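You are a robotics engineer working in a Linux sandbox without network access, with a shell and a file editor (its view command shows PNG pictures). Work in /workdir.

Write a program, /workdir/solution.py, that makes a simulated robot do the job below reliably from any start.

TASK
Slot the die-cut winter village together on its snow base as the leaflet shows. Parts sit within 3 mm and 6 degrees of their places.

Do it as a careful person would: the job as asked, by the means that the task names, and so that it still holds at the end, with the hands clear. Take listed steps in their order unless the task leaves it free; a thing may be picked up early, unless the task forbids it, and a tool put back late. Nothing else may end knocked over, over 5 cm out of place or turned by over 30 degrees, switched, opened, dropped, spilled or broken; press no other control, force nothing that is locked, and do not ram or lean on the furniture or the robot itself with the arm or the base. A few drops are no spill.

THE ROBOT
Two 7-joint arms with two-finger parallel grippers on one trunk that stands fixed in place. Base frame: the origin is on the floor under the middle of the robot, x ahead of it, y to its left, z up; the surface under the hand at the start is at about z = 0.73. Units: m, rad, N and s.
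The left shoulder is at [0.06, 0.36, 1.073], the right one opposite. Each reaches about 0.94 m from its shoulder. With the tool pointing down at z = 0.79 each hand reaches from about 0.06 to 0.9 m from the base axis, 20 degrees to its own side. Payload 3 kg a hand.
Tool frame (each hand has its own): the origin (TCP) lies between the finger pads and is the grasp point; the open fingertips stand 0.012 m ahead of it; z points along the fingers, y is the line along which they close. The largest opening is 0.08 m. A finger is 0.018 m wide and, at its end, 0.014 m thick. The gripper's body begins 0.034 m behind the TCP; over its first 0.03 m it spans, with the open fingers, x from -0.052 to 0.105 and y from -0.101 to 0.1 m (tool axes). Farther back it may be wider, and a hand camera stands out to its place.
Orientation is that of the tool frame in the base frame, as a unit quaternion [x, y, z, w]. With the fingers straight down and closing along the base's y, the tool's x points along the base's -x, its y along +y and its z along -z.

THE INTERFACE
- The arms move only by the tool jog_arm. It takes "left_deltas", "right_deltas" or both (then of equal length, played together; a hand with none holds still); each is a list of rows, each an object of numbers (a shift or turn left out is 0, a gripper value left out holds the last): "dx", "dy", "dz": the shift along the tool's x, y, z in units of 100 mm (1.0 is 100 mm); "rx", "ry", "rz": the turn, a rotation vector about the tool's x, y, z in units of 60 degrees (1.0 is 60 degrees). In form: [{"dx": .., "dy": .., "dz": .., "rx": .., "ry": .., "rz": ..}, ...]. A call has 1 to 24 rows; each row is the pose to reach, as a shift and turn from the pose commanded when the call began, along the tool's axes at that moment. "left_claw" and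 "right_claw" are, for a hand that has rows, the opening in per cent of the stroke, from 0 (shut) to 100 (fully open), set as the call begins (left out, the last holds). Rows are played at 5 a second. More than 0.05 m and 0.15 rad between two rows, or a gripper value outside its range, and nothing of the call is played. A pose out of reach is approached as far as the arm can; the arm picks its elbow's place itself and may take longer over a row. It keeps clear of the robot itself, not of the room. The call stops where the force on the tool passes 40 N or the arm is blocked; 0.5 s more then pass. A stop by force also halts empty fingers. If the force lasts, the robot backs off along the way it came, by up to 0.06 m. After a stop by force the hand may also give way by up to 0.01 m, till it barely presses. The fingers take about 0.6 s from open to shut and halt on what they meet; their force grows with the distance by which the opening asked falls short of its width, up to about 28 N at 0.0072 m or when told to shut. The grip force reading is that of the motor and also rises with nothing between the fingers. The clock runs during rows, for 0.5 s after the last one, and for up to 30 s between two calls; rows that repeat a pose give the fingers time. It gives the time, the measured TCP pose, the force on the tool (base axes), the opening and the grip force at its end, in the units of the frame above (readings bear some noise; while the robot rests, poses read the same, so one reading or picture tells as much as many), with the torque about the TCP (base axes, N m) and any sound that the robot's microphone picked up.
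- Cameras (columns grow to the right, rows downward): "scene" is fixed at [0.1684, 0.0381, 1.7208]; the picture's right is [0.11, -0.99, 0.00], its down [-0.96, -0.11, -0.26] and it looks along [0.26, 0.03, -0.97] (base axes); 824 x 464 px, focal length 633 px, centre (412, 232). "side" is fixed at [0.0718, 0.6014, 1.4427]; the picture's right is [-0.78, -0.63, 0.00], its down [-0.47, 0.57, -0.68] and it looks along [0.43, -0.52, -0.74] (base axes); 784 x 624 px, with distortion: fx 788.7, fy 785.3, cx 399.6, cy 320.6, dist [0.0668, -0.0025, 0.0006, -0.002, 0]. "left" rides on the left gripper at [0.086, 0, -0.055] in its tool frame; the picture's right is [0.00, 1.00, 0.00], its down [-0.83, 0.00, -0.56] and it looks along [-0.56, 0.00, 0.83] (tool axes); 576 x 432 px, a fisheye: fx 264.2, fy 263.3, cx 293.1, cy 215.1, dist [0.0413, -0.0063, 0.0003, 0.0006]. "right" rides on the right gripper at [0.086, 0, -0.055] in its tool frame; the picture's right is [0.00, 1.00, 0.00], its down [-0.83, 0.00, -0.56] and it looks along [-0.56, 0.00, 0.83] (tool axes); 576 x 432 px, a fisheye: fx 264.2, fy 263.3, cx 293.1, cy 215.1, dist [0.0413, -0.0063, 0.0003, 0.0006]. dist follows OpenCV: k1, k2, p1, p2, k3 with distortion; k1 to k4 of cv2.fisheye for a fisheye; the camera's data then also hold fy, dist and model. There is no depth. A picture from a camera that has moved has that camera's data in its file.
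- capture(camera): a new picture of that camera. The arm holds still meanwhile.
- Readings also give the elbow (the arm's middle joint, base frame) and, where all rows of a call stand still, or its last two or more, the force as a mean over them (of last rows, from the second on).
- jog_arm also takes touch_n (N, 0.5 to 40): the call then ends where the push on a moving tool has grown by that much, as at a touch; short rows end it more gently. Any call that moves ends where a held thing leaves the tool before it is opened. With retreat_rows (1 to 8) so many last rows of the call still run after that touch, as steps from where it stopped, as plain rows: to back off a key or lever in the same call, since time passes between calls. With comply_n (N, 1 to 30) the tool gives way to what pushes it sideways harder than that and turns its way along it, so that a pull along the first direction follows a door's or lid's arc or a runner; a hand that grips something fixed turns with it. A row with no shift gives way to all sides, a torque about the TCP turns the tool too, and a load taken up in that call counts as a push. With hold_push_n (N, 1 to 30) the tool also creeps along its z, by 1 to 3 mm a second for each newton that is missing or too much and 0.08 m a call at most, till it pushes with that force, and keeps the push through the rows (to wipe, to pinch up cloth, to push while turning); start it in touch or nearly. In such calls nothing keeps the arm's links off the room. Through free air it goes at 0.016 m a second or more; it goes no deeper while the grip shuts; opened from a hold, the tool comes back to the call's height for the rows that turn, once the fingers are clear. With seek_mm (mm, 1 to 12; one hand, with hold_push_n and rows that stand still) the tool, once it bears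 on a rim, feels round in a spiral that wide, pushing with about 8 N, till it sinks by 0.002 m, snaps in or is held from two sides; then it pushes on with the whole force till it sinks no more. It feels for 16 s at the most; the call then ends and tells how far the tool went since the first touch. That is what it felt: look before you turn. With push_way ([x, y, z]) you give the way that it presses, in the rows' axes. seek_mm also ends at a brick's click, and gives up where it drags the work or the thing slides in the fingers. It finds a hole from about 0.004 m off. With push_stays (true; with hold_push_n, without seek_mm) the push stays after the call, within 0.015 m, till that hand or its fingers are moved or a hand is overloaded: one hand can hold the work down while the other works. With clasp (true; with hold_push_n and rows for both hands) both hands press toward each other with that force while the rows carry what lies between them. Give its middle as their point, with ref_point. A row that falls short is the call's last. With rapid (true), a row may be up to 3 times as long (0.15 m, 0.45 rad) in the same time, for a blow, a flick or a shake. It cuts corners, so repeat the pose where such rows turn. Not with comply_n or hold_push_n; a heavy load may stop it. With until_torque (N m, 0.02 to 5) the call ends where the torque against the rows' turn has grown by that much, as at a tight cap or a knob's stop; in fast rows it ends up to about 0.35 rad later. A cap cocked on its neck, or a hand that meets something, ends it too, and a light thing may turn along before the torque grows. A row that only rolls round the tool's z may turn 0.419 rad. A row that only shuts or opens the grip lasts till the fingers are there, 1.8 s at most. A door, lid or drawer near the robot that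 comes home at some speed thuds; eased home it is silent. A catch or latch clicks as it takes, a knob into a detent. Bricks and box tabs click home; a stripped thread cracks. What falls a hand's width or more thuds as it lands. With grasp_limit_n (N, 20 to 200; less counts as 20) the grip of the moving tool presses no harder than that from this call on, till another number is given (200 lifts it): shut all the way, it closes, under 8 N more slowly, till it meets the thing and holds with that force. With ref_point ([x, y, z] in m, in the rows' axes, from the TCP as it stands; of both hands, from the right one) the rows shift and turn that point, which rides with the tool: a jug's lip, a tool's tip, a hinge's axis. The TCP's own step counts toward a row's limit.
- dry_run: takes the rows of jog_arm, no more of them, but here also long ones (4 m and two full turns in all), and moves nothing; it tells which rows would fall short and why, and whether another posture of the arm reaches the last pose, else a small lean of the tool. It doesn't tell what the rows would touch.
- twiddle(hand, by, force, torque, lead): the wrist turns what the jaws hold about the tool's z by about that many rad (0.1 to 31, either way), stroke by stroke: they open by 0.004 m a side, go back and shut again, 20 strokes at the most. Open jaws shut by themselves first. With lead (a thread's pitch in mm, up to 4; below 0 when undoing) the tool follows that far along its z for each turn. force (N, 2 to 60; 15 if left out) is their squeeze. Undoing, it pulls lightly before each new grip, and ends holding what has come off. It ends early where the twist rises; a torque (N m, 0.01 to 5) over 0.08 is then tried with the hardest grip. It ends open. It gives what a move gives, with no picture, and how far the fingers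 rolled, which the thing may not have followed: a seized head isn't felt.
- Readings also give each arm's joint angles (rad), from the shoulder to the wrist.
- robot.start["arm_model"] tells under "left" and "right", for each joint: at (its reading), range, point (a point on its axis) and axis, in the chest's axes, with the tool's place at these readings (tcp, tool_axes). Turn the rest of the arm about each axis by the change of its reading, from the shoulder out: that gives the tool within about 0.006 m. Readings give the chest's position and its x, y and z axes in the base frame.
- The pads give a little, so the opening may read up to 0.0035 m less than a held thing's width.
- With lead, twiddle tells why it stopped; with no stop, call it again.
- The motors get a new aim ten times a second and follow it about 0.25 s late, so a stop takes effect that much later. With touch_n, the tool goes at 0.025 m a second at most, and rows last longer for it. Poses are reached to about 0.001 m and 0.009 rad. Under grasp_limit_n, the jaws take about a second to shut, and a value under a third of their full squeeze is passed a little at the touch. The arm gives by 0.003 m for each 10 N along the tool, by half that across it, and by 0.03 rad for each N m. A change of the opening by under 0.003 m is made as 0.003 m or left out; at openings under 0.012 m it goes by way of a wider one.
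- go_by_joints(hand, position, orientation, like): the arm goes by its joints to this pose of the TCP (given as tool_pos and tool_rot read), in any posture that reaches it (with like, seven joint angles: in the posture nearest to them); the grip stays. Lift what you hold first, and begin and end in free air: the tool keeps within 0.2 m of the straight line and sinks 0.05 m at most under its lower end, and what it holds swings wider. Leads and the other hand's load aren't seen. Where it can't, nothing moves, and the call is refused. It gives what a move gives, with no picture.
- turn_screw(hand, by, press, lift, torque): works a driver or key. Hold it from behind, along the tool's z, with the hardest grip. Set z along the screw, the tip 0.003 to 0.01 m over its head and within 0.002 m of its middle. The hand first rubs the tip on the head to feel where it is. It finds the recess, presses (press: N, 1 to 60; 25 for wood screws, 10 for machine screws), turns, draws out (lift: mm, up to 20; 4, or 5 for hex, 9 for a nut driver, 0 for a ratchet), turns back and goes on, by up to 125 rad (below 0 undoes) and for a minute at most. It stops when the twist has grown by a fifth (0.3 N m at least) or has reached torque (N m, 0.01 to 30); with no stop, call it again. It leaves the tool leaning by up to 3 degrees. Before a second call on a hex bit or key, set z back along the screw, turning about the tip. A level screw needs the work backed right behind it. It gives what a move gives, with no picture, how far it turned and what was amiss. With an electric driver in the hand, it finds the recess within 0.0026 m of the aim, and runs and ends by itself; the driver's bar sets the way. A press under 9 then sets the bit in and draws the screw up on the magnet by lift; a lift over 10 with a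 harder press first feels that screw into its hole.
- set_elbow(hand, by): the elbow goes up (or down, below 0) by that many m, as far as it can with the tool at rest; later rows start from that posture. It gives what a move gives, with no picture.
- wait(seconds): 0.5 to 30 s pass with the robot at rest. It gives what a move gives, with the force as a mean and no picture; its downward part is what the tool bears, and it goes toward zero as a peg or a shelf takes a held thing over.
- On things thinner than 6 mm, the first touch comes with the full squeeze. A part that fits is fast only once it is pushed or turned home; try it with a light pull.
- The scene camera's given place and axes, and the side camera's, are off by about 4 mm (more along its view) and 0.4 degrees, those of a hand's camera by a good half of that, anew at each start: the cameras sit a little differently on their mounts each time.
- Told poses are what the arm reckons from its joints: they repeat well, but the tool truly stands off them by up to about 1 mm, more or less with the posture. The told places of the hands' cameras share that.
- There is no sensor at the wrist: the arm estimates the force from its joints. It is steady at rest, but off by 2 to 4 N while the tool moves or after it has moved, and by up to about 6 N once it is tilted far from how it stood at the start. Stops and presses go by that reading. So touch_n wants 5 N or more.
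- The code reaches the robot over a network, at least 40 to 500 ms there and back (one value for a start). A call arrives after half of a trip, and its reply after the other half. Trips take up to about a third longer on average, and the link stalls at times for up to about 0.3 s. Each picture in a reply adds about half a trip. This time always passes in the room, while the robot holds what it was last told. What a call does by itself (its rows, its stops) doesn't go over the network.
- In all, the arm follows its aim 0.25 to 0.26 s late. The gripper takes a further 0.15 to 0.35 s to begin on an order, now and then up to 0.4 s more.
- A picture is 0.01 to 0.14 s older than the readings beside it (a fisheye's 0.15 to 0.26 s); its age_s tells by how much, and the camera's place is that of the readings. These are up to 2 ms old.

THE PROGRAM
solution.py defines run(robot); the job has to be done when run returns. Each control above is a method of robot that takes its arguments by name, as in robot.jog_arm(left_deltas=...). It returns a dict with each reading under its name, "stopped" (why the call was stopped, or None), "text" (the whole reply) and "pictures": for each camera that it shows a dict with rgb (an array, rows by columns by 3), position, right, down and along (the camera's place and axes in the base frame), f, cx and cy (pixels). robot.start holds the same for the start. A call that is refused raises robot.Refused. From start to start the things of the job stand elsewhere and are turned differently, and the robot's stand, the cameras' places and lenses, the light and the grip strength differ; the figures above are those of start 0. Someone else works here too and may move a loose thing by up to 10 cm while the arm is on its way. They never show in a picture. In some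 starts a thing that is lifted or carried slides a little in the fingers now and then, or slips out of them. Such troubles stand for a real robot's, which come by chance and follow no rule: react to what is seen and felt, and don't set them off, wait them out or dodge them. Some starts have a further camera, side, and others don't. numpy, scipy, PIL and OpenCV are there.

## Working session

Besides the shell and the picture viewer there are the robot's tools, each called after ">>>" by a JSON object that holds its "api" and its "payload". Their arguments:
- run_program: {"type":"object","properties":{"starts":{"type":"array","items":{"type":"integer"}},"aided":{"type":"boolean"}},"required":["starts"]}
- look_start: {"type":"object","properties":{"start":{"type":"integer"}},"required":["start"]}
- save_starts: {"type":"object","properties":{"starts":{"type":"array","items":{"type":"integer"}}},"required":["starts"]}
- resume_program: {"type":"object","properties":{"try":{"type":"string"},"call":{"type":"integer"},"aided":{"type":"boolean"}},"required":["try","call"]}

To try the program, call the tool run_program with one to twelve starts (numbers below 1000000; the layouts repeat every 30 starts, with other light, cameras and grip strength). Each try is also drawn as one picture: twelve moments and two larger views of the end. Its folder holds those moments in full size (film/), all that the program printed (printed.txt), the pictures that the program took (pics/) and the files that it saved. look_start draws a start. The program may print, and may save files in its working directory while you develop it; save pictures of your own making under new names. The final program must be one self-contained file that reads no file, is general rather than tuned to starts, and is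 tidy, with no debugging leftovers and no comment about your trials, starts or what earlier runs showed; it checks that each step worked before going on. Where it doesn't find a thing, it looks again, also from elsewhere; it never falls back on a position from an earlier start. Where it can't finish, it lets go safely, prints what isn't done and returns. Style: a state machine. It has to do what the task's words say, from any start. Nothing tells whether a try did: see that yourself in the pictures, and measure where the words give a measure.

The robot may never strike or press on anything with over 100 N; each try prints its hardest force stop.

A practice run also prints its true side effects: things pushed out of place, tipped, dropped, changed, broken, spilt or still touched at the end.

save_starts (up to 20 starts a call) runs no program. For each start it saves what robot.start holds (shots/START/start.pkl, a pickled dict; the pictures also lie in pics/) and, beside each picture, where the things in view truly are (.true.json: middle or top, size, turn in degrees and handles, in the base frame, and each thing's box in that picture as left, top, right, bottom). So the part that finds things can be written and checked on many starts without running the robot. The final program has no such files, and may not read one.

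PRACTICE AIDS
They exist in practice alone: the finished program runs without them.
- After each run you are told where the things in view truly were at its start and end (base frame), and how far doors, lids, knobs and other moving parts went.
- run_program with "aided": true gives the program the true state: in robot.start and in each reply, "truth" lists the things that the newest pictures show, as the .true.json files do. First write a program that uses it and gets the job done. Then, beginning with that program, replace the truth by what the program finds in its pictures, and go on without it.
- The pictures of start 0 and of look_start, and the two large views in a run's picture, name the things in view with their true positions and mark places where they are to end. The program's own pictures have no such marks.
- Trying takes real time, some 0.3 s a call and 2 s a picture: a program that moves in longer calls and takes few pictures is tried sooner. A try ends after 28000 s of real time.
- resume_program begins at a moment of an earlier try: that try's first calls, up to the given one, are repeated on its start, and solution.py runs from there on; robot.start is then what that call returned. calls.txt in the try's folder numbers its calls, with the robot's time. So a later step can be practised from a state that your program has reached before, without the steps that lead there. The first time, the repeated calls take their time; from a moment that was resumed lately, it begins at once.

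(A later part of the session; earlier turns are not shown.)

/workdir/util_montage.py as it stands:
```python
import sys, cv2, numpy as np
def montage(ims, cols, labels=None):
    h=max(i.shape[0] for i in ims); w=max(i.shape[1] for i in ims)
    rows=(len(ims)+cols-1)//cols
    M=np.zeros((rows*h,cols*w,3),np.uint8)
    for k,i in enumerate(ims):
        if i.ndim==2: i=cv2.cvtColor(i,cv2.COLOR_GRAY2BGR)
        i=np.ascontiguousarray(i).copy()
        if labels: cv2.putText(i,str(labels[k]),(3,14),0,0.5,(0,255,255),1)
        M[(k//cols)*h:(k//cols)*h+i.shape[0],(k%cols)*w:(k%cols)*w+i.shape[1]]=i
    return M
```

View /workdir/v/a.png

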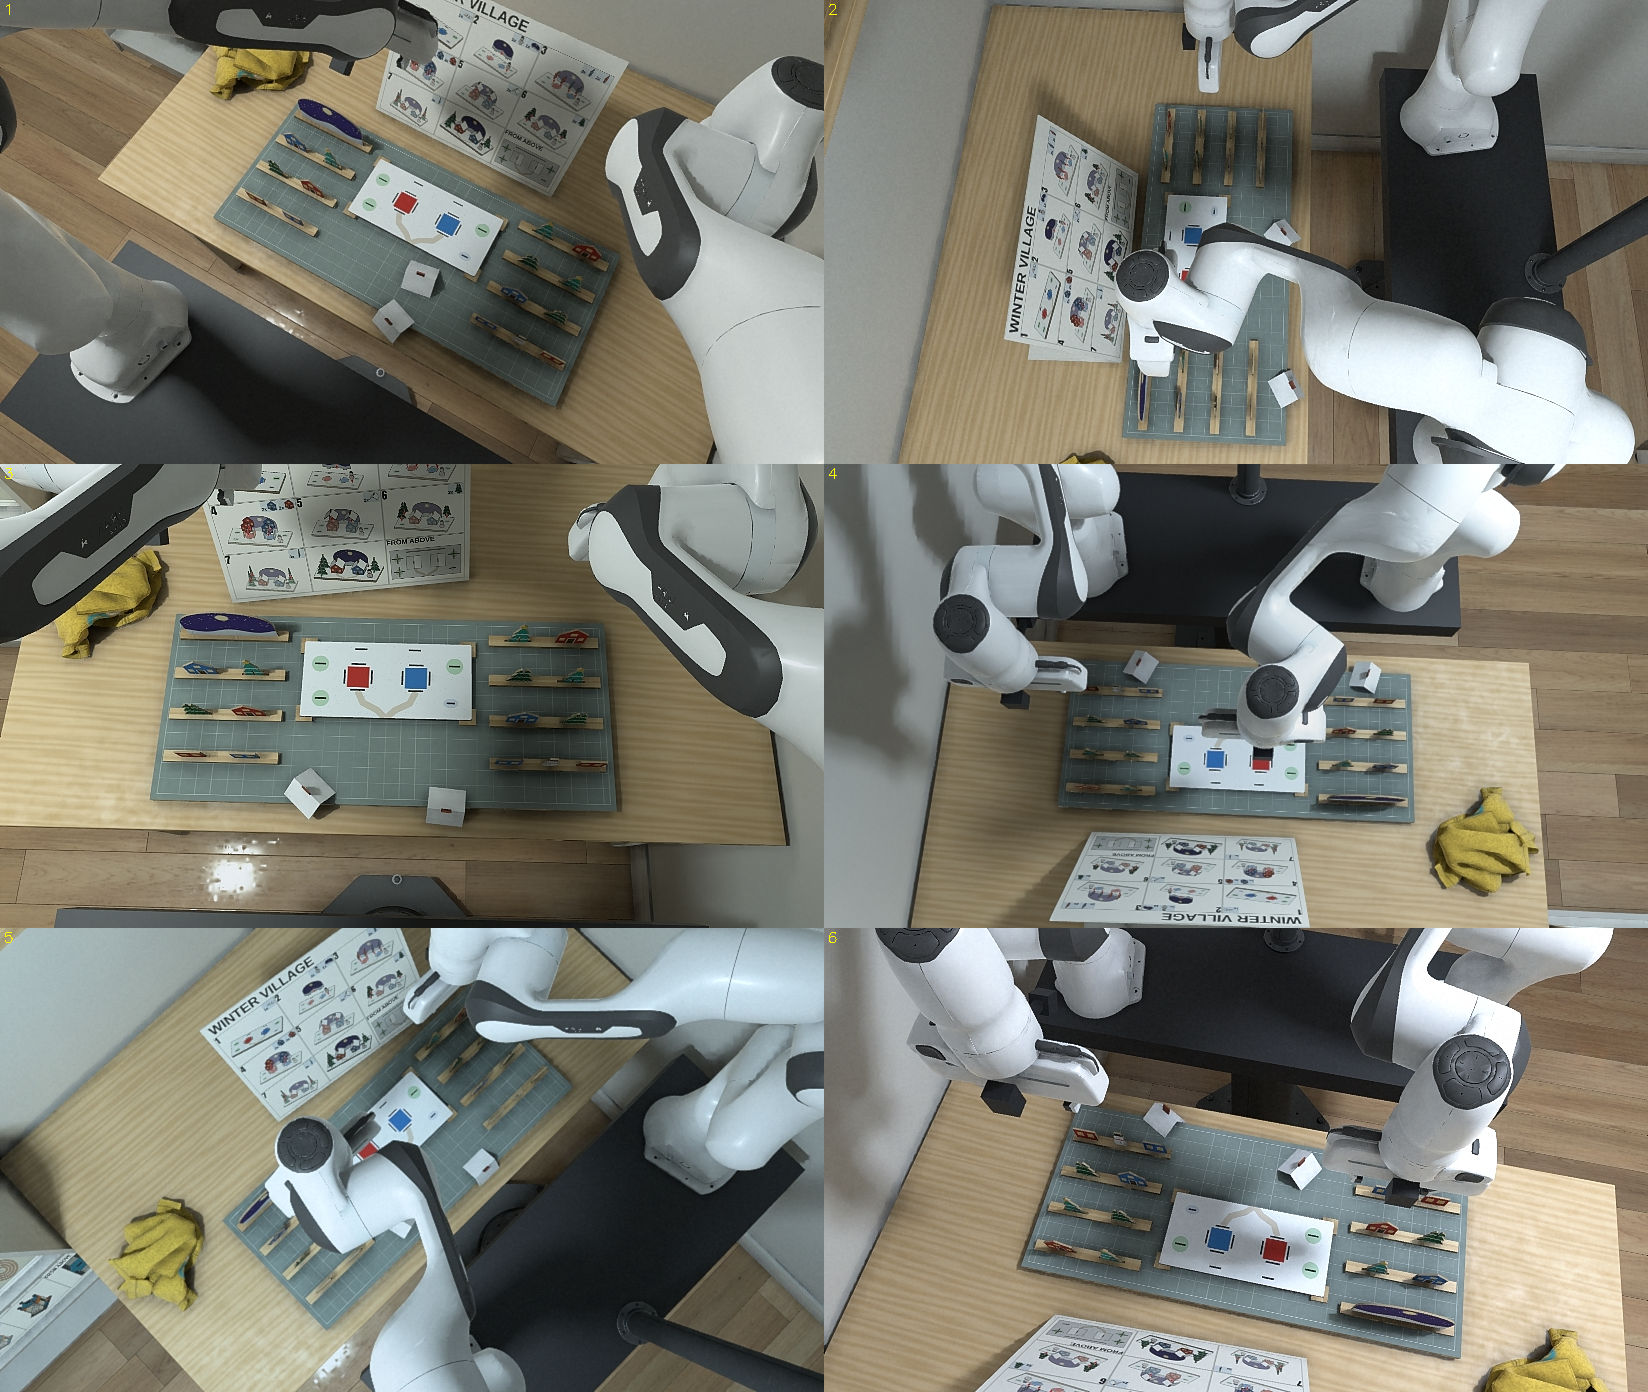

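View /workdir/v/b.png

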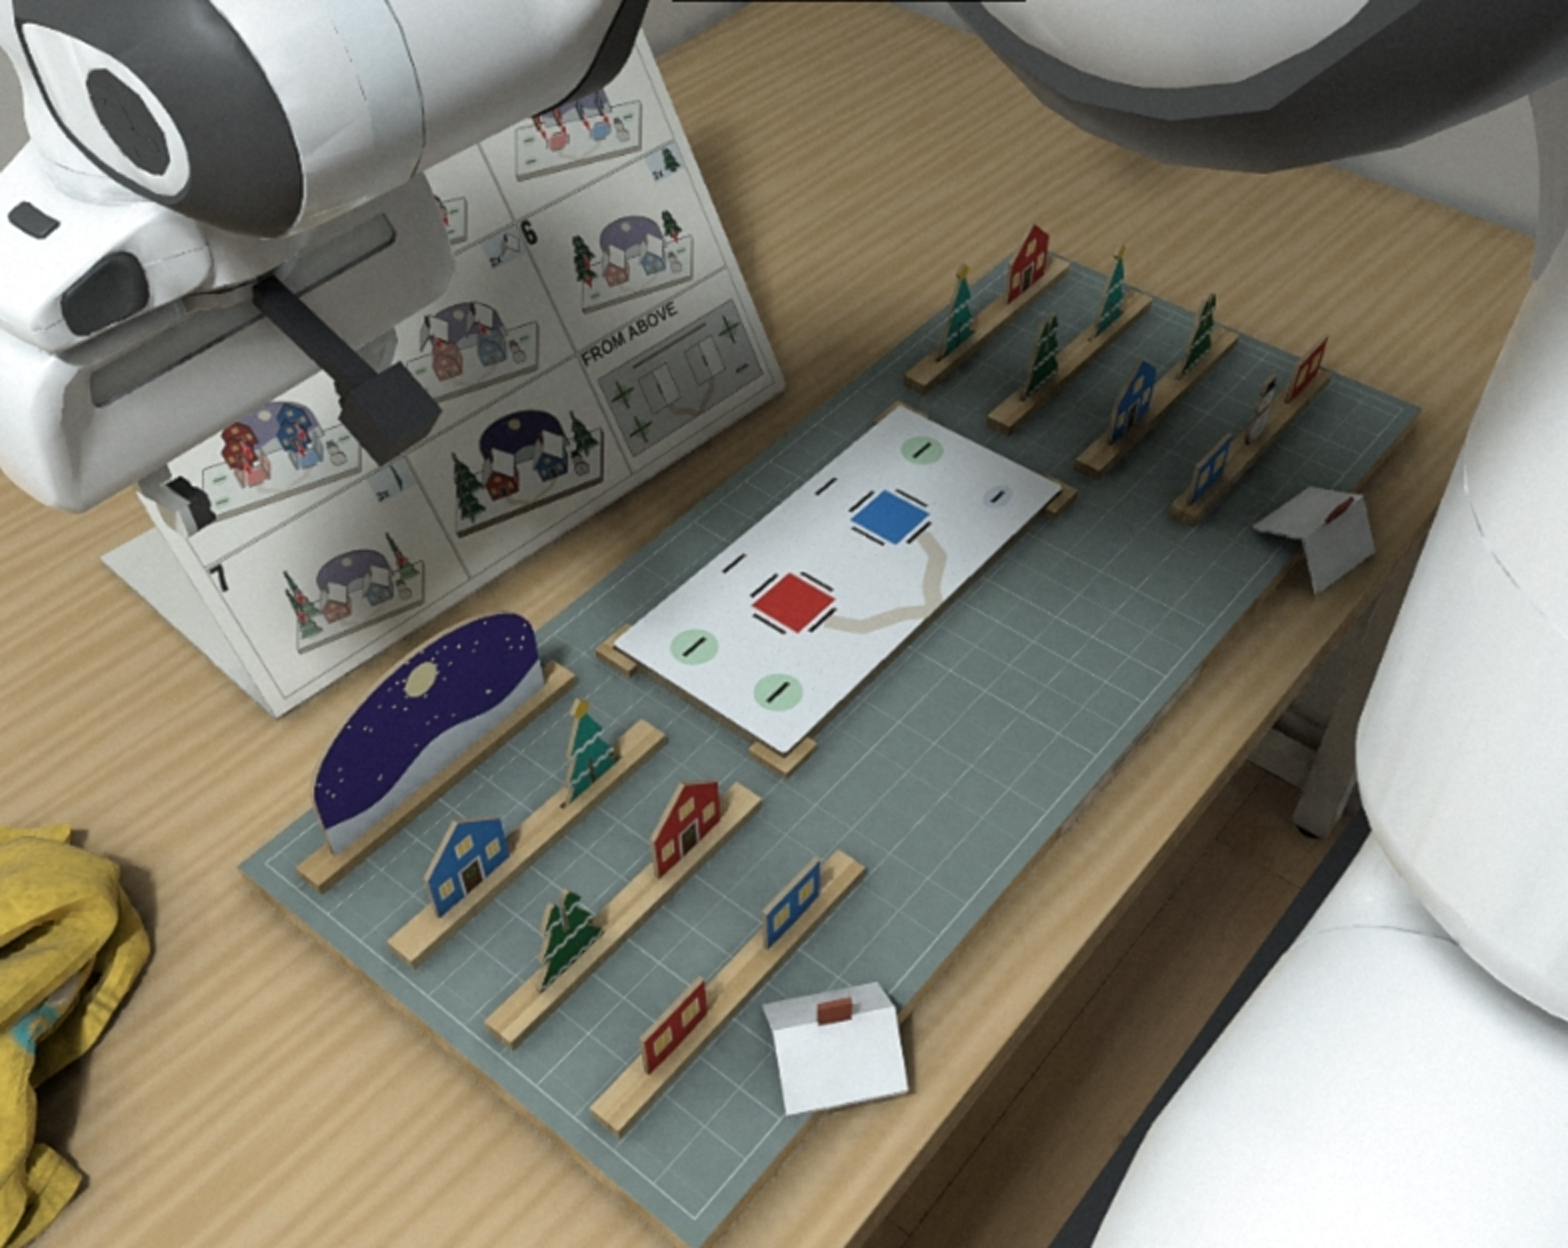

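```bash
cd /workdir; python3 -c "
import json,pickle,glob,numpy as np
ref=None
for s in range(30):
    T=json.load(open(f'shots/{s}/pics/000_scene.true.json'))['things']
    names=set()
    for f in glob.glob(f'shots/{s}/pics/*.true.json'):
        names|={t['name'] for t in json.load(open(f))['things']}
    S=pickle.load(open(f'shots/{s}/start.pkl','rb'))
    C=np.array([t['centre'] for t in T]); 
    if ref is None: ref=C-C[0]; n0=names
    print(s,len(T),C[0],np.abs(C-C[0]-ref).max().round(4) if len(T)==16 else '-',names^n0,set(t['yaw'] for t in T),list(S['pictures']),S['left_tool_pos'],S['right_tool_pos'],S['chest position'][2],S['pictures']['scene']['position'],S['pictures']['left']['f'],S['pictures']['right']['f'])
"
python3 -c "
from util_montage import *
ims=[cv2.resize(cv2.imread(f'shots/{s}/pics/000_scene.png'),None,fx=.6,fy=.6,interpolation=cv2.INTER_AREA) for s in range(7,30)]
cv2.imwrite('v/a.png',montage(ims,4,list(range(7,30))))
"
```

```text
0 16 [0.56  0.317 0.798] 0.0 set() {-90.0} ['scene', 'right', 'left', 'side'] [0.5812, 0.3409, 0.9891] [0.5145, -0.2543, 1.0043] 1.0731 [0.1684 0.0381 1.7208] 264.2 264.2
1 16 [0.56  0.267 0.798] 0.0 set() {-90.0} ['scene', 'right', 'left', 'side'] [0.6022, 0.1658, 1.0241] [0.5684, -0.3298, 1.0286] 1.073 [ 0.1358 -0.1547  1.6986] 264.2 264.2
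2 16 [0.66  0.267 0.798] 0.0 set() {-90.0} ['scene', 'right', 'left', 'side'] [0.6065, 0.1826, 0.9894] [0.5543, -0.3129, 1.0186] 1.0732 [0.4797 0.3845 2.0545] 264.2 264.2
3 16 [0.61  0.267 0.798] 0.0 set() {-90.0} ['scene', 'right', 'left', 'side'] [0.6555, 0.2375, 1.09] [0.6044, -0.3207, 1.0367] 1.073 [ 0.2269 -0.0468  1.7199] 264.2 264.2
4 16 [0.56  0.267 0.798] 0.0 set() {-90.0} ['scene', 'right', 'left', 'side'] [0.4827, 0.0424, 1.015] [0.43, -0.3409, 1.0748] 1.0731 [7.004e-01 1.100e-03 2.082e+00] 264.2 264.2
5 16 [0.56  0.367 0.798] 0.0 set() {-90.0} ['scene', 'right', 'left', 'side'] [0.4696, 0.2253, 1.0619] [0.545, -0.1267, 1.0865] 1.073 [0.3121 0.2101 2.0999] 264.2 264.2
6 16 [0.61  0.317 0.798] 0.0 set() {-90.0} ['scene', 'right', 'left', 'side'] [0.4716, 0.2367, 0.9841] [0.4928, -0.2288, 1.0886] 1.073 [0.7844 0.0815 1.6958] 264.2 264.2
7 16 [0.71  0.167 0.798] 0.0 set() {-90.0} ['scene', 'right', 'left', 'side'] [0.6194, 0.1254, 1.0586] [0.5451, -0.3759, 1.0613] 1.0732 [ 0.3151 -0.0898  1.7281] 264.2 264.2
8 16 [0.61  0.317 0.798] 0.0 set() {-90.0} ['scene', 'right', 'left', 'side'] [0.5656, 0.2052, 1.0075] [0.5844, -0.2437, 1.0472] 1.0732 [0.2943 0.3541 2.0613] 264.2 264.2
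9 16 [0.56  0.267 0.798] 0.0 set() {-90.0} ['scene', 'right', 'left', 'side'] [0.5527, 0.1732, 1.0678] [0.4917, -0.2479, 1.0553] 1.073 [ 0.1559 -0.0069  1.7193] 264.2 264.2
10 16 [0.66  0.217 0.798] 0.0 set() {-90.0} ['scene', 'right', 'left', 'side'] [0.6774, 0.1525, 1.0245] [0.4644, -0.2199, 1.0029] 1.0731 [ 0.6635 -0.2808  1.7709] 264.2 264.2
11 16 [0.61  0.267 0.798] 0.0 set() {-90.0} ['scene', 'right', 'left', 'side'] [0.5409, 0.1793, 1.0212] [0.468, -0.2546, 1.016] 1.0729 [0.4048 0.4333 2.0324] 264.2 264.2
12 16 [0.56  0.317 0.798] 0.0 set() {-90.0} ['scene', 'right', 'left', 'side'] [0.5065, 0.1933, 0.9871] [0.5239, -0.2847, 1.0646] 1.0731 [0.4289 0.2891 1.7374] 264.2 264.2
13 16 [0.56  0.267 0.798] 0.0 set() {-90.0} ['scene', 'right', 'left', 'side'] [0.5778, 0.1891, 1.0422] [0.551, -0.3702, 1.0441] 1.073 [ 0.2543 -0.0172  1.7587] 264.2 264.2
14 16 [0.56  0.317 0.798] 0.0 set() {-90.0} ['scene', 'right', 'left', 'side'] [0.5488, 0.1418, 1.0577] [0.5922, -0.339, 1.0044] 1.073 [0.3748 0.1281 2.1424] 264.2 264.2
15 16 [0.61  0.267 0.798] 0.0 set() {-90.0} ['scene', 'right', 'left', 'side'] [0.5737, 0.2029, 0.9855] [0.5544, -0.2739, 1.0508] 1.0727 [ 0.1581 -0.0658  1.6996] 264.2 264.2
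16 16 [0.61  0.167 0.798] 0.0 set() {-90.0} ['scene', 'right', 'left', 'side'] [0.4816, 0.0601, 0.9844] [0.4158, -0.3131, 1.008] 1.0731 [0.6742 0.1029 1.7137] 264.2 264.2
17 16 [0.66  0.217 0.798] 0.0 set() {-90.0} ['scene', 'right', 'left', 'side'] [0.4801, 0.0685, 1.0136] [0.45, -0.3722, 1.0772] 1.073 [0.3366 0.1485 1.7228] 264.2 264.2
18 16 [0.56  0.217 0.798] 0.0 set() {-90.0} ['scene', 'right', 'left', 'side'] [0.5368, 0.1407, 1.0306] [0.447, -0.2901, 1.0625] 1.073 [0.4492 0.3146 2.0594] 264.2 264.2
19 16 [0.71  0.267 0.798] 0.0 set() {-90.0} ['scene', 'right', 'left', 'side'] [0.5194, 0.1553, 1.041] [0.5023, -0.2774, 1.0658] 1.073 [0.2166 0.2455 2.0263] 264.2 264.2
20 16 [0.56  0.267 0.798] 0.0 set() {-90.0} ['scene', 'right', 'left', 'side'] [0.6593, 0.2108, 1.0909] [0.552, -0.2873, 1.0631] 1.073 [0.187  0.0856 1.7238] 264.2 264.2
21 16 [0.61  0.217 0.798] 0.0 set() {-90.0} ['scene', 'right', 'left', 'side'] [0.6571, 0.1917, 0.9857] [0.5329, -0.2706, 1.0183] 1.073 [0.3738 0.6328 1.4372] 264.2 264.2
22 16 [0.66  0.267 0.798] 0.0 set() {-90.0} ['scene', 'right', 'left', 'side'] [0.6299, 0.1708, 1.0934] [0.5118, -0.3842, 1.0782] 1.0729 [ 0.2143 -0.0375  1.7232] 264.2 264.2
23 16 [0.61  0.367 0.798] 0.0 set() {-90.0} ['scene', 'right', 'left', 'side'] [0.5229, 0.19, 1.043] [0.5839, -0.1919, 1.0804] 1.0731 [0.9083 0.2243 2.0205] 264.2 264.2
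24 16 [0.61  0.217 0.798] 0.0 set() {-90.0} ['scene', 'right', 'left', 'side'] [0.6745, 0.1788, 1.0548] [0.4184, -0.3241, 1.0282] 1.0729 [0.195  0.1084 1.7022] 264.2 264.2
25 16 [0.56  0.217 0.798] 0.0 set() {-90.0} ['scene', 'right', 'left', 'side'] [0.4805, 0.0635, 1.0263] [0.4956, -0.366, 0.997] 1.0731 [0.3082 0.1602 2.0987] 264.2 264.2
26 16 [0.61  0.267 0.798] 0.0 set() {-90.0} ['scene', 'right', 'left', 'side'] [0.6411, 0.1332, 0.9922] [0.5888, -0.3115, 1.0712] 1.0729 [ 0.2285 -0.0514  1.7295] 264.2 264.2
27 16 [0.66  0.367 0.798] 0.0 set() {-90.0} ['scene', 'right', 'left', 'side'] [0.4613, 0.2419, 1.0835] [0.5454, -0.245, 1.0089] 1.0729 [0.8186 0.0848 1.7094] 264.2 264.2
28 16 [0.66  0.317 0.798] 0.0 set() {-90.0} ['scene', 'right', 'left', 'side'] [0.5537, 0.2145, 1.0058] [0.6236, -0.2619, 1.0783] 1.073 [ 0.2484 -0.132   1.6956] 264.2 264.2
29 16 [0.71  0.317 0.798] 0.0 set() {-90.0} ['scene', 'right', 'left', 'side'] [0.5938, 0.2024, 1.0921] [0.6193, -0.2323, 1.0396] 1.0731 [0.8149 0.1504 1.7225] 264.2 264.2
```

View /workdir/v/a.png

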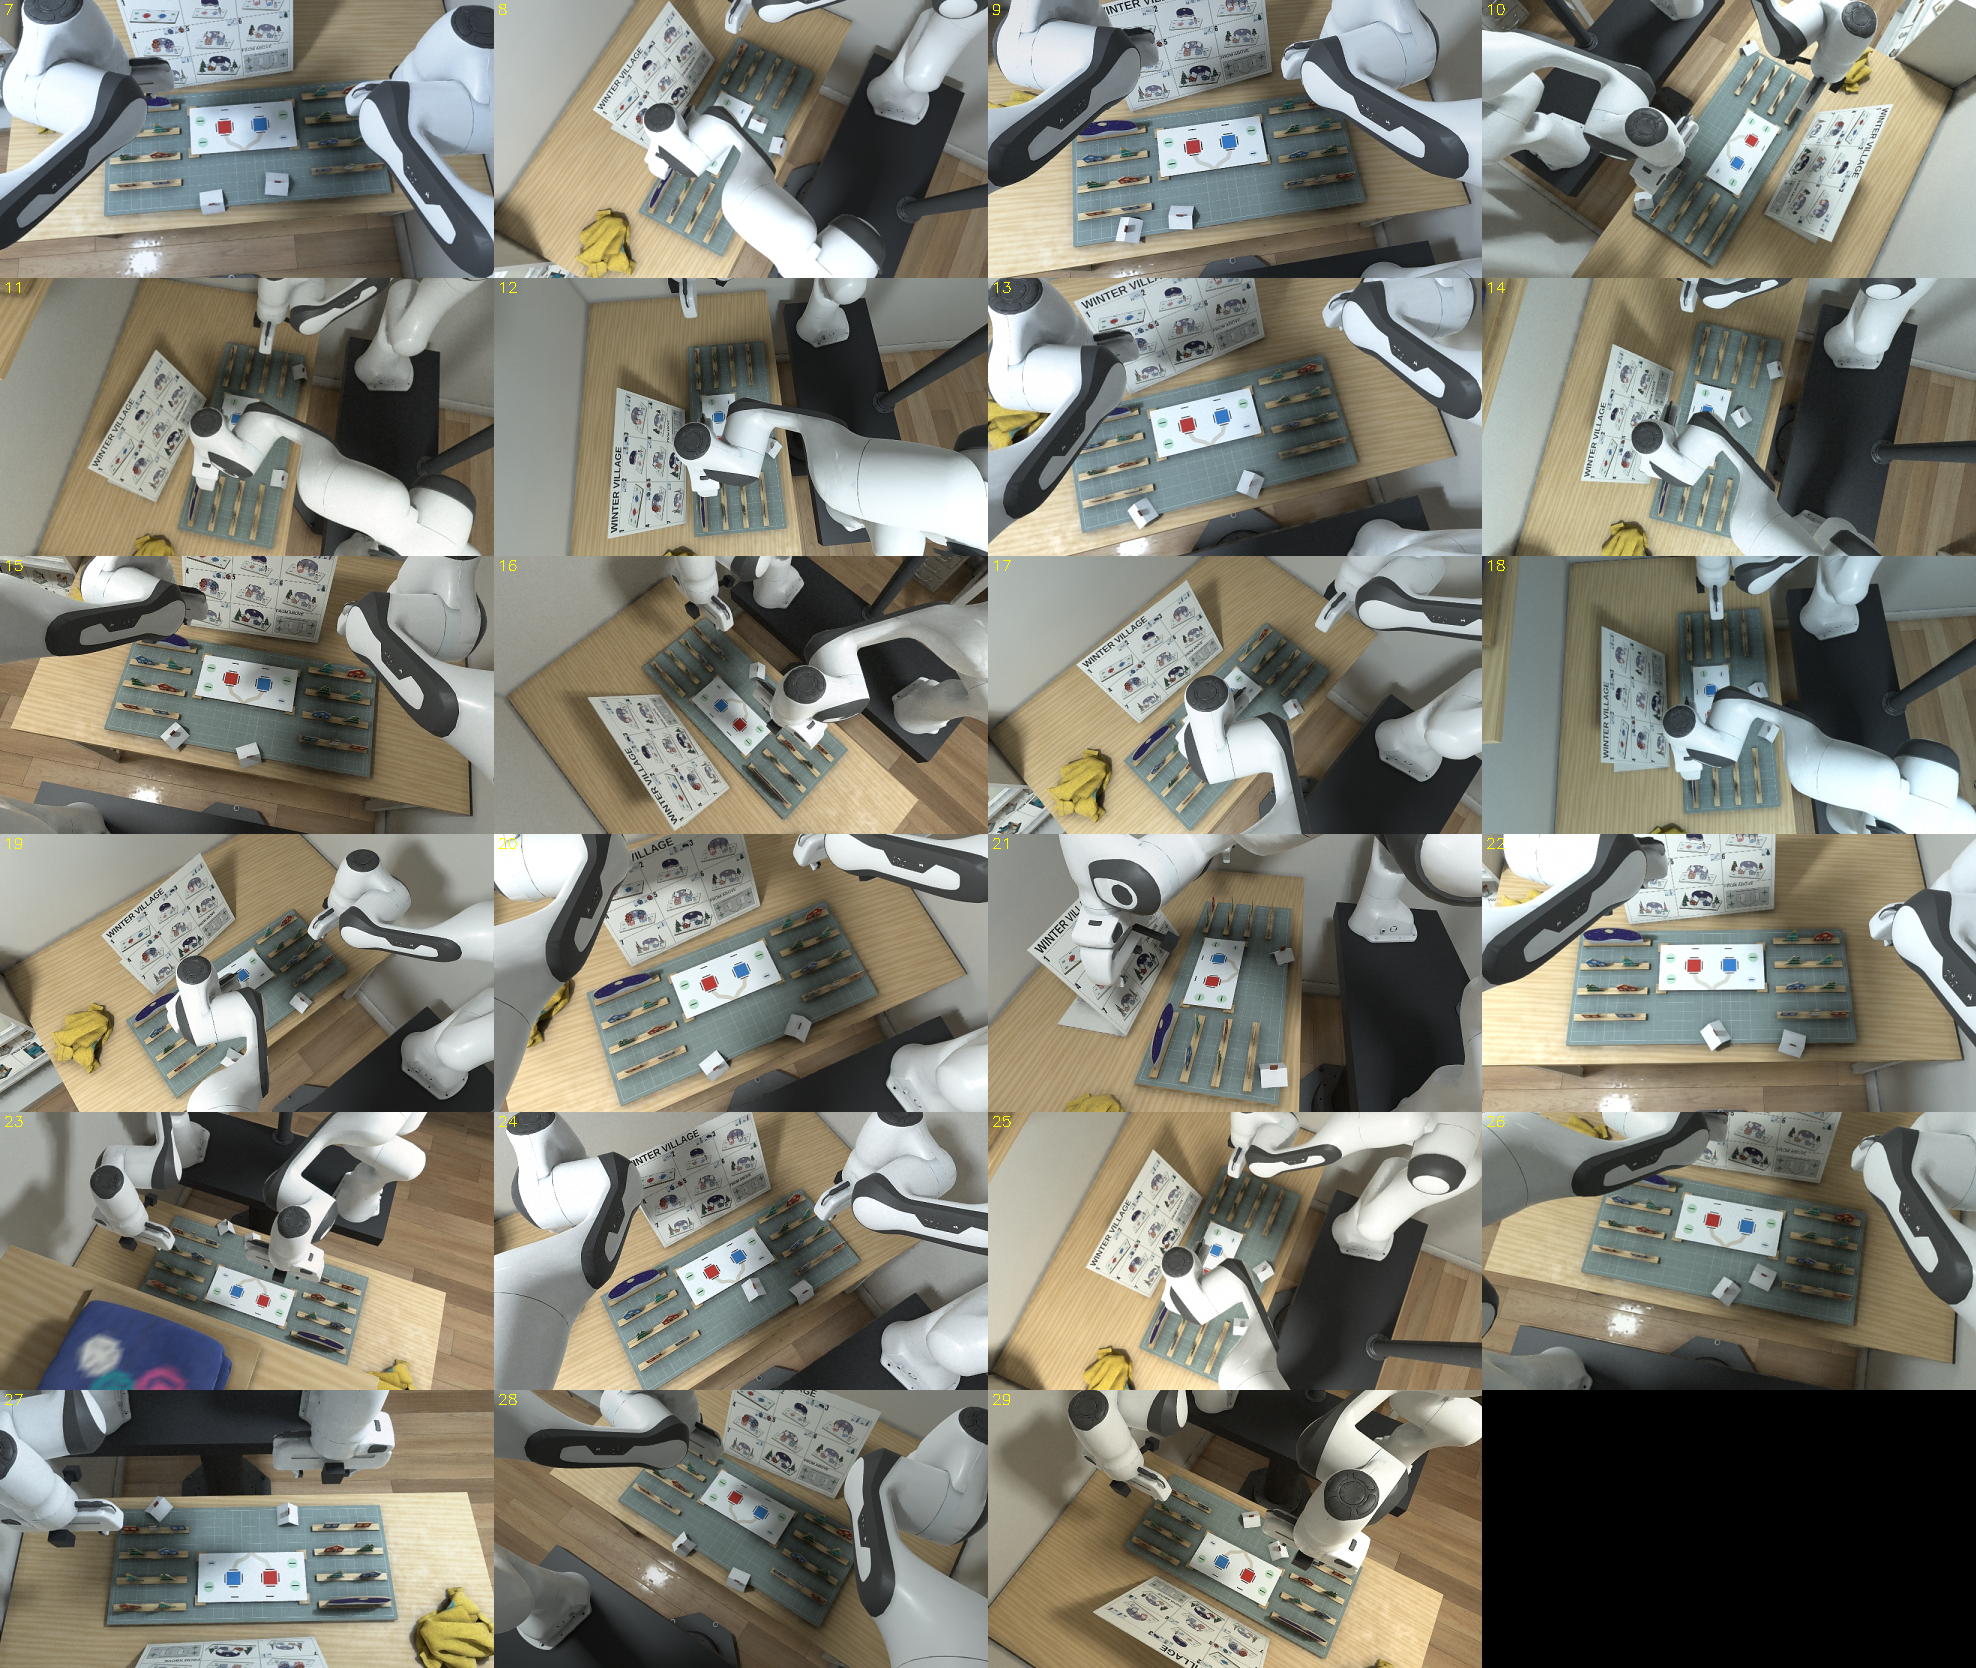

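```bash
cd /workdir; cat > lib.py <<'E'
import json, cv2, numpy as np, pickle
from scipy.spatial.transform import Rotation as Rot
class Cam:
    def __init__(s, d, rgb=None):
        s.p=np.array(d['position'],float)
        R=np.array([d['right'],d['down'],d['along']],float).T
        U,_,Vt=np.linalg.svd(R); s.R=U@Vt
        s.fx=d['f']; s.fy=d.get('fy',d['f']); s.cx=d['cx']; s.cy=d['cy']
        s.k=np.array(d.get('dist',[0]*5),float); s.fish=d.get('model')=='fisheye'
        s.rgb=d.get('rgb') if rgb is None else rgb
    def project(s,P):
        q=(np.asarray(P,float)-s.p)@s.R
        x,y,z=q[...,0],q[...,1],q[...,2]
        if s.fish:
            r=np.hypot(x,y)+1e-12; t=np.arctan2(r,z); t2=t*t; k=s.k
            g=t*(1+t2*(k[0]+t2*(k[1]+t2*(k[2]+t2*k[3]))))/r
            a,b=x*g,y*g
        else:
            x,y=x/z,y/z; r2=x*x+y*y; k1,k2,p1,p2,k3=s.k
            g=1+r2*(k1+r2*(k2+r2*k3))
            a=x*g+2*p1*x*y+p2*(r2+2*x*x); b=y*g+p1*(r2+2*y*y)+2*p2*x*y
        return np.stack([s.fx*a+s.cx,s.fy*b+s.cy],-1)
    def ray(s,uv):
        uv=np.asarray(uv,float); a=(uv[...,0]-s.cx)/s.fx; b=(uv[...,1]-s.cy)/s.fy
        if s.fish:
            rd=np.hypot(a,b)+1e-12; t=rd.copy(); k=s.k
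            for _ in range(10):
                t2=t*t; t=rd/(1+t2*(k[0]+t2*(k[1]+t2*(k[2]+t2*k[3]))))
            d=np.stack([np.sin(t)*a/rd,np.sin(t)*b/rd,np.cos(t)],-1)
        else:
            x,y=a.copy(),b.copy(); k1,k2,p1,p2,k3=s.k
            for _ in range(10):
                r2=x*x+y*y; g=1+r2*(k1+r2*(k2+r2*k3))
                x,y=(a-2*p1*x*y-p2*(r2+2*x*x))/g,(b-p1*(r2+2*y*y)-2*p2*x*y)/g
            d=np.stack([x,y,np.ones_like(x)],-1); d/=np.linalg.norm(d,axis=-1,keepdims=True)
        return d@s.R.T
    def onz(s,uv,z):
        d=s.ray(uv); return s.p+d*((z-s.p[2])/d[...,2])[...,None]
    def ortho(s,o,ex,ey,nx,ny,res,interp=cv2.INTER_CUBIC):
        I,J=np.meshgrid(np.arange(nx),np.arange(ny))
        P=np.array(o)+I[...,None]*res*np.array(ex)+J[...,None]*res*np.array(ey)
        uv=s.project(P).astype(np.float32)
        return cv2.remap(s.rgb,uv[...,0],uv[...,1],interp)
def load(path):
    path=path.replace('.png','')
    return Cam(json.load(open(path+'.json')),cv2.imread(path+'.png')[...,::-1].copy())
def tri(cams,uvs):
    A=np.zeros((3,3));b=np.zeros(3)
    for c,uv in zip(cams,uvs):
        d=c.ray(uv);M=np.eye(3)-np.outer(d,d);A+=M;b+=M@c.p
    return np.linalg.solve(A,b)
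def save(name,rgb): cv2.imwrite(name,np.ascontiguousarray(rgb[...,::-1]) if rgb.ndim==3 else rgb)
E
python3 -c "
from lib import *
sc=load('shots/0/pics/000_scene');si=load('shots/0/pics/000_side')
print('leaflet corners',tri([sc,si],[(265,82),(139,358)]),tri([sc,si],[(509,123),(393,194)]))
print('red',tri([sc,si],[(394,192),(396,300)]), sc.onz((394,192),.75))
print('roof',tri([sc,si],[(244,298),(417,506)]))
print('base corners',si.onz([(306,321),(449,203),(530,243),(394,376)],.754))
print('mat',si.onz([(120,432),(709,204),(346,624)],.745))
"
cat > solution.py <<'E'
import numpy as np, math, pickle
from scipy.spatial.transform import Rotation as Rot
DOWN=Rot.from_quat([0,1,0,0])
def ori(yaw=0,pitch=0):
    return Rot.from_euler('z',yaw,degrees=True)*Rot.from_euler('y',-pitch,degrees=True)*DOWN
class Arm:
    def __init__(s,robot,side):
        s.r=robot;s.side=side;s.p=np.array(robot.start[side+'_tool_pos']);s.R=Rot.from_quat(robot.start[side+'_tool_rot'])
    def go(s,p,R,claw=None,step=0.03,**kw):
        p=np.array(p,float)
        dr=(s.R.inv()*R).as_rotvec()
        n=max(1,math.ceil(np.linalg.norm(p-s.p)/step),math.ceil(np.linalg.norm(dr)/0.13))
        P=[(s.p+(p-s.p)*k/n,s.R*Rot.from_rotvec(dr*k/n)) for k in range(1,n+1)]+[(p,R)]
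        while P:
            part,P=P[:24],P[24:]
            rows=[]
            for q,Q in part:
                d=s.R.inv().apply(q-s.p)*10; w=(s.R.inv()*Q).as_rotvec()/(math.pi/3)
                rows.append(dict(zip(('dx','dy','dz','rx','ry','rz'),map(float,[*d,*w]))))
            a={s.side+'_deltas':rows}
            if claw is not None:a[s.side+'_claw']=claw
            out=s.r.jog_arm(**a,**kw)
            s.p,s.R=part[-1]
        print(s.side,'cmd',p,'err',(np.array(out[s.side+'_tool_pos'])-p).round(4),(R.inv()*Rot.from_quat(out[s.side+'_tool_rot'])).as_rotvec().round(4),out['stopped'],list(out.get('pictures',{})),out['t'],out[s.side+'_joint angles'])
        return out
    def camat(s,c,R,**kw):
        return s.go(np.array(c)-R.apply([0.086,0,-0.055]),R,**kw)
def run(robot):
    L=Arm(robot,'left');R=Arm(robot,'right')
    o=L.go([0.5,0.34,1.0],ori());print(o['text'])
    o=L.camat([0.50,0.16,0.95],ori(0,25));o=robot.capture(camera='left');print(o['text'])
    L.camat([0.55,0.20,0.90],ori(0,30));robot.capture(camera='left')
    L.camat([0.55,0.06,0.90],ori(0,30));robot.capture(camera='left')
    L.camat([0.55,0.13,0.86],ori(0,30));robot.capture(camera='left')
    L.camat([0.585,0.07,0.96],ori(0,30));robot.capture(camera='left')
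    L.camat([0.585,0.2,0.96],ori(0,30));robot.capture(camera='left')
    L.camat([0.45,0.05,0.95],ori(0,0))
    L.camat([0.46,0.05,0.93],ori(0,-25));robot.capture(camera='left')
    L.camat([0.44,0.11,0.87],ori(0,-10));robot.capture(camera='left')
    L.camat([0.44,-0.01,0.87],ori(0,-10));robot.capture(camera='left')
    L.go([0.45,0.3,0.95],ori())
    L.go([0.52,0.317,0.86],ori(0,25));robot.capture(camera='left')
    L.go([0.46,0.317,0.85],ori(0,25));robot.capture(camera='left')
    L.go([0.39,0.317,0.84],ori(0,25));robot.capture(camera='left')
    L.go([0.32,0.317,0.83],ori(0,25));robot.capture(camera='left')
    L.go([0.4,0.317,0.95],ori(0,0))
    R.go([0.53,-0.207,0.86],ori(0,25));robot.capture(camera='right')
    R.go([0.46,-0.207,0.85],ori(0,25));robot.capture(camera='right')
    R.go([0.39,-0.207,0.84],ori(0,25));robot.capture(camera='right')
    R.go([0.32,-0.207,0.83],ori(0,25));robot.capture(camera='right')
    R.go([0.4,-0.25,0.95],ori(0,0))
E
```

```text
leaflet corners [0.65795832 0.34271094 0.75538367] [ 0.63207339 -0.07252089  0.74760078]
red [0.48293034 0.10219794 0.7712962 ] [0.48875484 0.10322305 0.75      ]
roof [0.29012553 0.30448124 0.78261343]
base corners [[ 0.5552748   0.18338014  0.754     ]
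 [ 0.55606713 -0.09967251  0.754     ]
 [ 0.42539199 -0.10039925  0.754     ]
 [ 0.42185263  0.18191314  0.754     ]]
mat [[ 0.60212396  0.41567359  0.745     ]
 [ 0.28359139 -0.33079319  0.745     ]
 [ 0.28220301  0.41757887  0.745     ]]
```

```bash
cd /workdir; python3 -c "
from lib import *
sc=load('shots/0/pics/000_scene');si=load('shots/0/pics/000_side')
print('6',tri([sc,si],[(441,13),(265,116.5)]))
print('7',tri([sc,si],[(273,45),(110,289)]))
"
```

```text
6 [0.72504153 0.05749788 0.89903027]
7 [0.69627778 0.32382073 0.82227778]
```

>>> {"api": "run_program", "payload": {"starts": [0], "aided": true}}

```text
start 0: the program ran to its end; ended at 48 s after 39 calls; force stops 0; side effects: none; picture: runs/003_start0/film.png
truly, at the start (base frame, m): night sky backdrop middle [0.56, 0.317, 0.798], turned -90.0 degrees; red cottage side middle [0.35, 0.36, 0.768], turned -90.0 degrees; red cottage gable middle [0.42, 0.274, 0.78], turned -90.0 degrees; red cottage side middle [0.35, -0.272, 0.768], turned -90.0 degrees; red cottage gable middle [0.56, -0.25, 0.78], turned -90.0 degrees; blue cottage side middle [0.35, 0.274, 0.768], turned -90.0 degrees; blue cottage gable middle [0.49, 0.36, 0.78], turned -90.0 degrees; blue cottage side middle [0.35, -0.142, 0.768], turned -90.0 degrees; blue cottage gable middle [0.42, -0.164, 0.78], turned -90.0 degrees; green forked fir half middle [0.42, 0.36, 0.78], turned -90.0 degrees; teal starred fir half middle [0.49, 0.274, 0.786], turned -90.0 degrees; green forked fir half middle [0.49, -0.164, 0.78], turned -90.0 degrees; teal starred fir half middle [0.56, -0.164, 0.786], turned -90.0 degrees; green forked fir half middle [0.42, -0.25, 0.78], turned -90.0 degrees; teal starred fir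 half middle [0.49, -0.25, 0.786], turned -90.0 degrees; board snowman middle [0.35, -0.207, 0.776], turned -90.0 degrees
truly, at the end (base frame, m): night sky backdrop middle [0.56, 0.317, 0.798], turned -90.0 degrees; red cottage side middle [0.35, 0.36, 0.768], turned -90.0 degrees; red cottage gable middle [0.42, 0.274, 0.78], turned -90.0 degrees; red cottage side middle [0.35, -0.272, 0.768], turned -90.0 degrees; red cottage gable middle [0.56, -0.25, 0.78], turned -90.0 degrees; blue cottage side middle [0.35, 0.274, 0.768], turned -90.0 degrees; blue cottage gable middle [0.49, 0.36, 0.78], turned -90.0 degrees; blue cottage side middle [0.35, -0.142, 0.768], turned -90.0 degrees; blue cottage gable middle [0.42, -0.164, 0.78], turned -90.0 degrees; green forked fir half middle [0.42, 0.36, 0.78], turned -90.0 degrees; teal starred fir half middle [0.49, 0.274, 0.786], turned -90.0 degrees; green forked fir half middle [0.49, -0.164, 0.78], turned -90.0 degrees; teal starred fir half middle [0.56, -0.164, 0.786], turned -90.0 degrees; green forked fir half middle [0.42, -0.25, 0.78], turned -90.0 degrees; teal starred fir half middle [0.49, -0.25, 0.786], turned -90.0 degrees; board snowman middle [0.35, -0.207, 0.776], turned -90.0 degrees
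0.414, 0.052, 1.958, -0.684, 0.363, 1.014]
left cmd [0.68697818 0.2        0.9553686 ] err [ 0.0003  0.0001 -0.0003] [ 0.     -0.0003  0.    ] None [] 15.4 [0.162, 0.307, 0.047, 2.154, -0.613, 0.204, 0.777]
left cmd [0.536 0.05  0.895] err [-0.0001 -0.0006  0.0004] [-0.004  0.    -0.004] None [] 18.4 [0.234, 0.33, 0.346, 2.149, -0.178, 0.693, 0.705]
left cmd [0.51469847 0.05       0.8438079 ] err [-0.0001  0.0003  0.0001] [ 0.     -0.0007  0.    ] None [] 20.2 [0.133, 0.578, 0.433, 1.908, -0.012, 1.079, 0.555]
left cmd [0.51514282 0.11       0.80090183] err [0.0003 0.0001 0.0002] [ 0.0003  0.0037 -0.004 ] None [] 22.1 [0.12, 0.485, 0.349, 2.201, -0.138, 0.648, 0.564]
left cmd [ 0.51514282 -0.01        0.80090183] err [0.0003 0.0001 0.0002] [-0.0018  0.0037 -0.0022] None [] 24.3 [0.312, 0.628, 0.356, 1.951, -0.154, 0.745, 0.742]
left cmd [0.45 0.3  0.95] err [-0.0004 -0.0002 -0.0001] [-0.004  0.     0.   ] None [] 28.0 [-0.051, -0.269, 0.215, 2.71, 0.084, 0.695, 0.093]
left cmd [0.52  0.317 0.86 ] err [-0.0002 -0.0002  0.0002] [-0.002   0.0007  0.0004] None [] 30.7 [0.045, 0.22, -0.154, 2.464, -1.89, -0.079, 1.808]
left cmd [0.46  0.317 0.85 ] err [-0.0001 -0.0001 -0.0003] [-0.002  -0.0012  0.0004] None [] 32.7 [-0.651, 0.159, 0.557, 2.597, -2.206, 0.044, 2.082]
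left cmd [0.39  0.317 0.84 ] err [-0.0004 -0.0003 -0.0001] [-0.002  -0.0012  0.0004] None [] 34.7 [-1.614, 0.237, 1.475, 2.819, -2.292, 0.208, 2.073]
left cmd [0.32  0.317 0.83 ] err [0.0425 0.0001 0.0062] [-0.002  -0.0012  0.0004] None [] 36.2 [-1.806, 0.29, 1.63, 2.902, -2.323, 0.264, 2.061]
left cmd [0.4   0.317 0.95 ] err [-3.750e-02  1.000e-04 -1.138e-01] [-0.002  -0.4356  0.    ] None [] 37.5 [-1.805, 0.29, 1.628, 2.901, -2.321, 0.262, 2.061]
right cmd [ 0.53  -0.207  0.86 ] err [-0.0002  0.0002  0.0004] [-0.0015  0.0007  0.0024] None [] 39.8 [0.588, 0.25, -0.422, 2.489, -1.337, -0.017, 1.541]
right cmd [ 0.46  -0.207  0.85 ] err [ 0.0004 -0.0003  0.0001] [-0.0015 -0.0012  0.0024] None [] 41.8 [0.656, 0.164, -0.443, 2.574, -1.862, 0.028, 2.091]
right cmd [ 0.39  -0.207  0.84 ] err [-0.0005  0.0001 -0.0005] [ 0.0004 -0.0012  0.002 ] None [] 44.4 [-1.18, 0.283, 1.424, 2.793, -1.951, 0.382, 2.073]
right cmd [ 0.32  -0.207  0.83 ] err [ 0.0582 -0.0005  0.0081] [ 0.0004 -0.0012  0.002 ] None [] 45.8 [-1.246, 0.325, 1.491, 2.826, -1.963, 0.429, 2.075]
right cmd [ 0.4  -0.25  0.95] err [-0.0089  0.0359 -0.0923] [ 0.     -0.3642  0.002 ] None [] 47.4 [-1.571, 0.129, 1.777, 2.82, -1.651, 0.194, 1.803]
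```

```bash
cd /workdir; ls runs/003_start0 runs/003_start0/pics | head -80; head -50 runs/003_start0/printed.txt | cut -c1-250; head -8 runs/003_start0/calls.txt | cut -c1-300
```

```text
runs/003_start0:
calls.txt
film
film.png
pics
printed.txt
solution.py

runs/003_start0/pics:
000_left.json
000_left.png
000_right.json
000_right.png
000_scene.json
000_scene.png
000_side.json
000_side.png
003_left.json
003_left.png
006_left.json
006_left.png
008_left.json
008_left.png
010_left.json
010_left.png
013_left.json
013_left.png
015_left.json
015_left.png
019_left.json
019_left.png
021_left.json
021_left.png
024_left.json
024_left.png
028_left.json
028_left.png
030_left.json
030_left.png
032_left.json
032_left.png
035_left.json
035_left.png
038_right.json
038_right.png
041_right.json
041_right.png
043_right.json
043_right.png
045_right.json
045_right.png
left cmd [0.5  0.34 1.  ] err [-0.0006 -0.0001  0.0003] [ 0.    -0.002 -0.002] None [] 1.5 [0.045, -0.227, 0.0, 2.52, 0.0, 0.846, 0.047]
t: 1.5
left_tool_pos: [0.4994, 0.3399, 1.0003]
left_tool_rot: [-0.001, 1.0, 0.0, 0.001]
left_wrist_force: [1.2, -0.4, -0.2]
left_moment: [0.19, 0.16, -0.07]
left_width: 0.0801
left_gripper_force: 0.0
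left_joint angles: [0.045, -0.227, 0.0, 2.52, 0.0, 0.846, 0.047]
left_elbow: [0.069, 0.36, 1.3989]
right_tool_pos: [0.5143, -0.2541, 1.0043]
right_tool_rot: [-0.001, 1.0, 0.0, -0.002]
right_wrist_force: [-0.8, 1.8, -0.4]
right_moment: [-0.14, -0.15, -0.07]
right_width: 0.0801
right_gripper_force: 0.1
right_joint angles: [0.126, -0.154, 0.103, 2.429, 0.021, 0.867, 0.213]
right_elbow: [0.091, -0.348, 1.3979]
left joints allow a turn about the tool's z of: [3.84, -2.094]
chest position: [0.0001, -0.0001, 1.0731]
chest axes: [[1.0, 0.0001, 0.0001], [-0.0001, 1.0, 0.0], [-0.0001, 0.0, 1.0]]
left cmd [0.60118647 0.16       0.93649824] err [-0.0002  0.     -0.0004] [-0.002  -0.0012  0.0004] None [] 4.2 [0.234, 0.182, 0.08, 2.349, -0.658, 0.241, 0.923]
taken
left cmd [0.65197818 0.2        0.8953686 ] err [-0.0002  0.0006  0.0001] [-0.0024  0.0016 -0.0014] None [] 6.3 [0.297, 0.367, -0.126, 2.225, -0.929, 0.066, 1.108]
left cmd [0.65197818 0.06       0.8953686 ] err [ 0.0002 -0.0003 -0.0004] [-0.0044  0.0016 -0.0009] None [] 8.6 [0.496, 0.468, -0.063, 2.03, -0.857, 0.255, 1.243]
left cmd [0.65197818 0.13       0.8553686 ] err [-0.0002 -0.0001 -0.0001] [ 0.     -0.0003  0.    ] None [] 10.7 [0.492, 0.508, -0.209, 2.103, -1.004, 0.077, 1.321]
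left cmd [0.68697818 0.07       0.9553686 ] err [-0.0002  0.      0.    ] [-0.0024  0.0016 -0.0014] None [] 13.0 [0.374, 0.414, 0.052, 1.958, -0.684, 0.363, 1.014]
left cmd [0.68697818 0.2        0.9553686 ] err [ 0.0003  0.0001 -0.0003] [ 0.     -0.0003  0.    ] None [] 15.4 [0.162, 0.307, 0.047, 2.154, -0.613, 0.204, 0.777]
left cmd [0.536 0.05  0.895] err [-0.0001 -0.0006  0.0004] [-0.004  0.    -0.004] None [] 18.4 [0.234, 0.33, 0.346, 2.149, -0.178, 0.693, 0.705]
left cmd [0.51469847 0.05       0.8438079 ] err [-0.0001  0.0003  0.0001] [ 0.     -0.0007  0.    ] None [] 20.2 [0.133, 0.578, 0.433, 1.908, -0.012, 1.079, 0.555]
left cmd [0.51514282 0.11       0.80090183] err [0.0003 0.0001 0.0002] [ 0.0003  0.0037 -0.004 ] None [] 22.1 [0.12, 0.485, 0.349, 2.201, -0.138, 0.648, 0.564]
left cmd [ 0.51514282 -0.01        0.80090183] err [0.0003 0.0001 0.0002] [-0.0018  0.0037 -0.0022] None [] 24.3 [0.312, 0.628, 0.356, 1.951, -0.154, 0.745, 0.742]
left cmd [0.45 0.3  0.95] err [-0.0004 -0.0002 -0.0001] [-0.004  0.     0.   ] None [] 28.0 [-0.051, -0.269, 0.215, 2.71, 0.084, 0.695, 0.093]
left cmd [0.52  0.317 0.86 ] err [-0.0002 -0.0002  0.0002] [-0.002   0.0007  0.0004] None [] 30.7 [0.045, 0.22, -0.154, 2.464, -1.89, -0.079, 1.808]
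left cmd [0.46  0.317 0.85 ] err [-0.0001 -0.0001 -0.0003] [-0.002  -0.0012  0.0004] None [] 32.7 [-0.651, 0.159, 0.557, 2.597, -2.206, 0.044, 2.082]
left cmd [0.39  0.317 0.84 ] err [-0.0004 -0.0003 -0.0001] [-0.002  -0.0012  0.0004] None [] 34.7 [-1.614, 0.237, 1.475, 2.819, -2.292, 0.208, 2.073]
left cmd [0.32  0.317 0.83 ] err [0.0425 0.0001 0.0062] [-0.002  -0.0012  0.0004] None [] 36.2 [-1.806, 0.29, 1.63, 2.902, -2.323, 0.264, 2.061]
left cmd [0.4   0.317 0.95 ] err [-3.750e-02  1.000e-04 -1.138e-01] [-0.002  -0.4356  0.    ] None [] 37.5 [-1.805, 0.29, 1.628, 2.901, -2.321, 0.262, 2.061]
right cmd [ 0.53  -0.207  0.86 ] err [-0.0002  0.0002  0.0004] [-0.0015  0.0007  0.0024] None [] 39.8 [0.588, 0.25, -0.422, 2.489, -1.337, -0.017, 1.541]
right cmd [ 0.46  -0.207  0.85 ] err [ 0.0004 -0.0003  0.0001] [-0.0015 -0.0012  0.0024] None [] 41.8 [0.656, 0.164, -0.443, 2.574, -1.862, 0.028, 2.091]
right cmd [ 0.39  -0.207  0.84 ] err [-0.0005  0.0001 -0.0005] [ 0.0004 -0.0012  0.002 ] None [] 44.4 [-1.18, 0.283, 1.424, 2.793, -1.951, 0.382, 2.073]
right cmd [ 0.32  -0.207  0.83 ] err [ 0.0582 -0.0005  0.0081] [ 0.0004 -0.0012  0.002 ] None [] 45.8 [-1.246, 0.325, 1.491, 2.826, -1.963, 0.429, 2.075]
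right cmd [ 0.4  -0.25  0.95] err [-0.0089  0.0359 -0.0923] [ 0.     -0.3642  0.002 ] None [] 47.4 [-1.571, 0.129, 1.777, 2.82, -1.651, 0.194, 1.803]
1 1.5 s jog_arm
2 4.2 s jog_arm
3 4.5 s capture
4 6.3 s jog_arm
5 6.5 s capture
6 8.6 s jog_arm
7 8.8 s capture
8 10.7 s jog_arm
```

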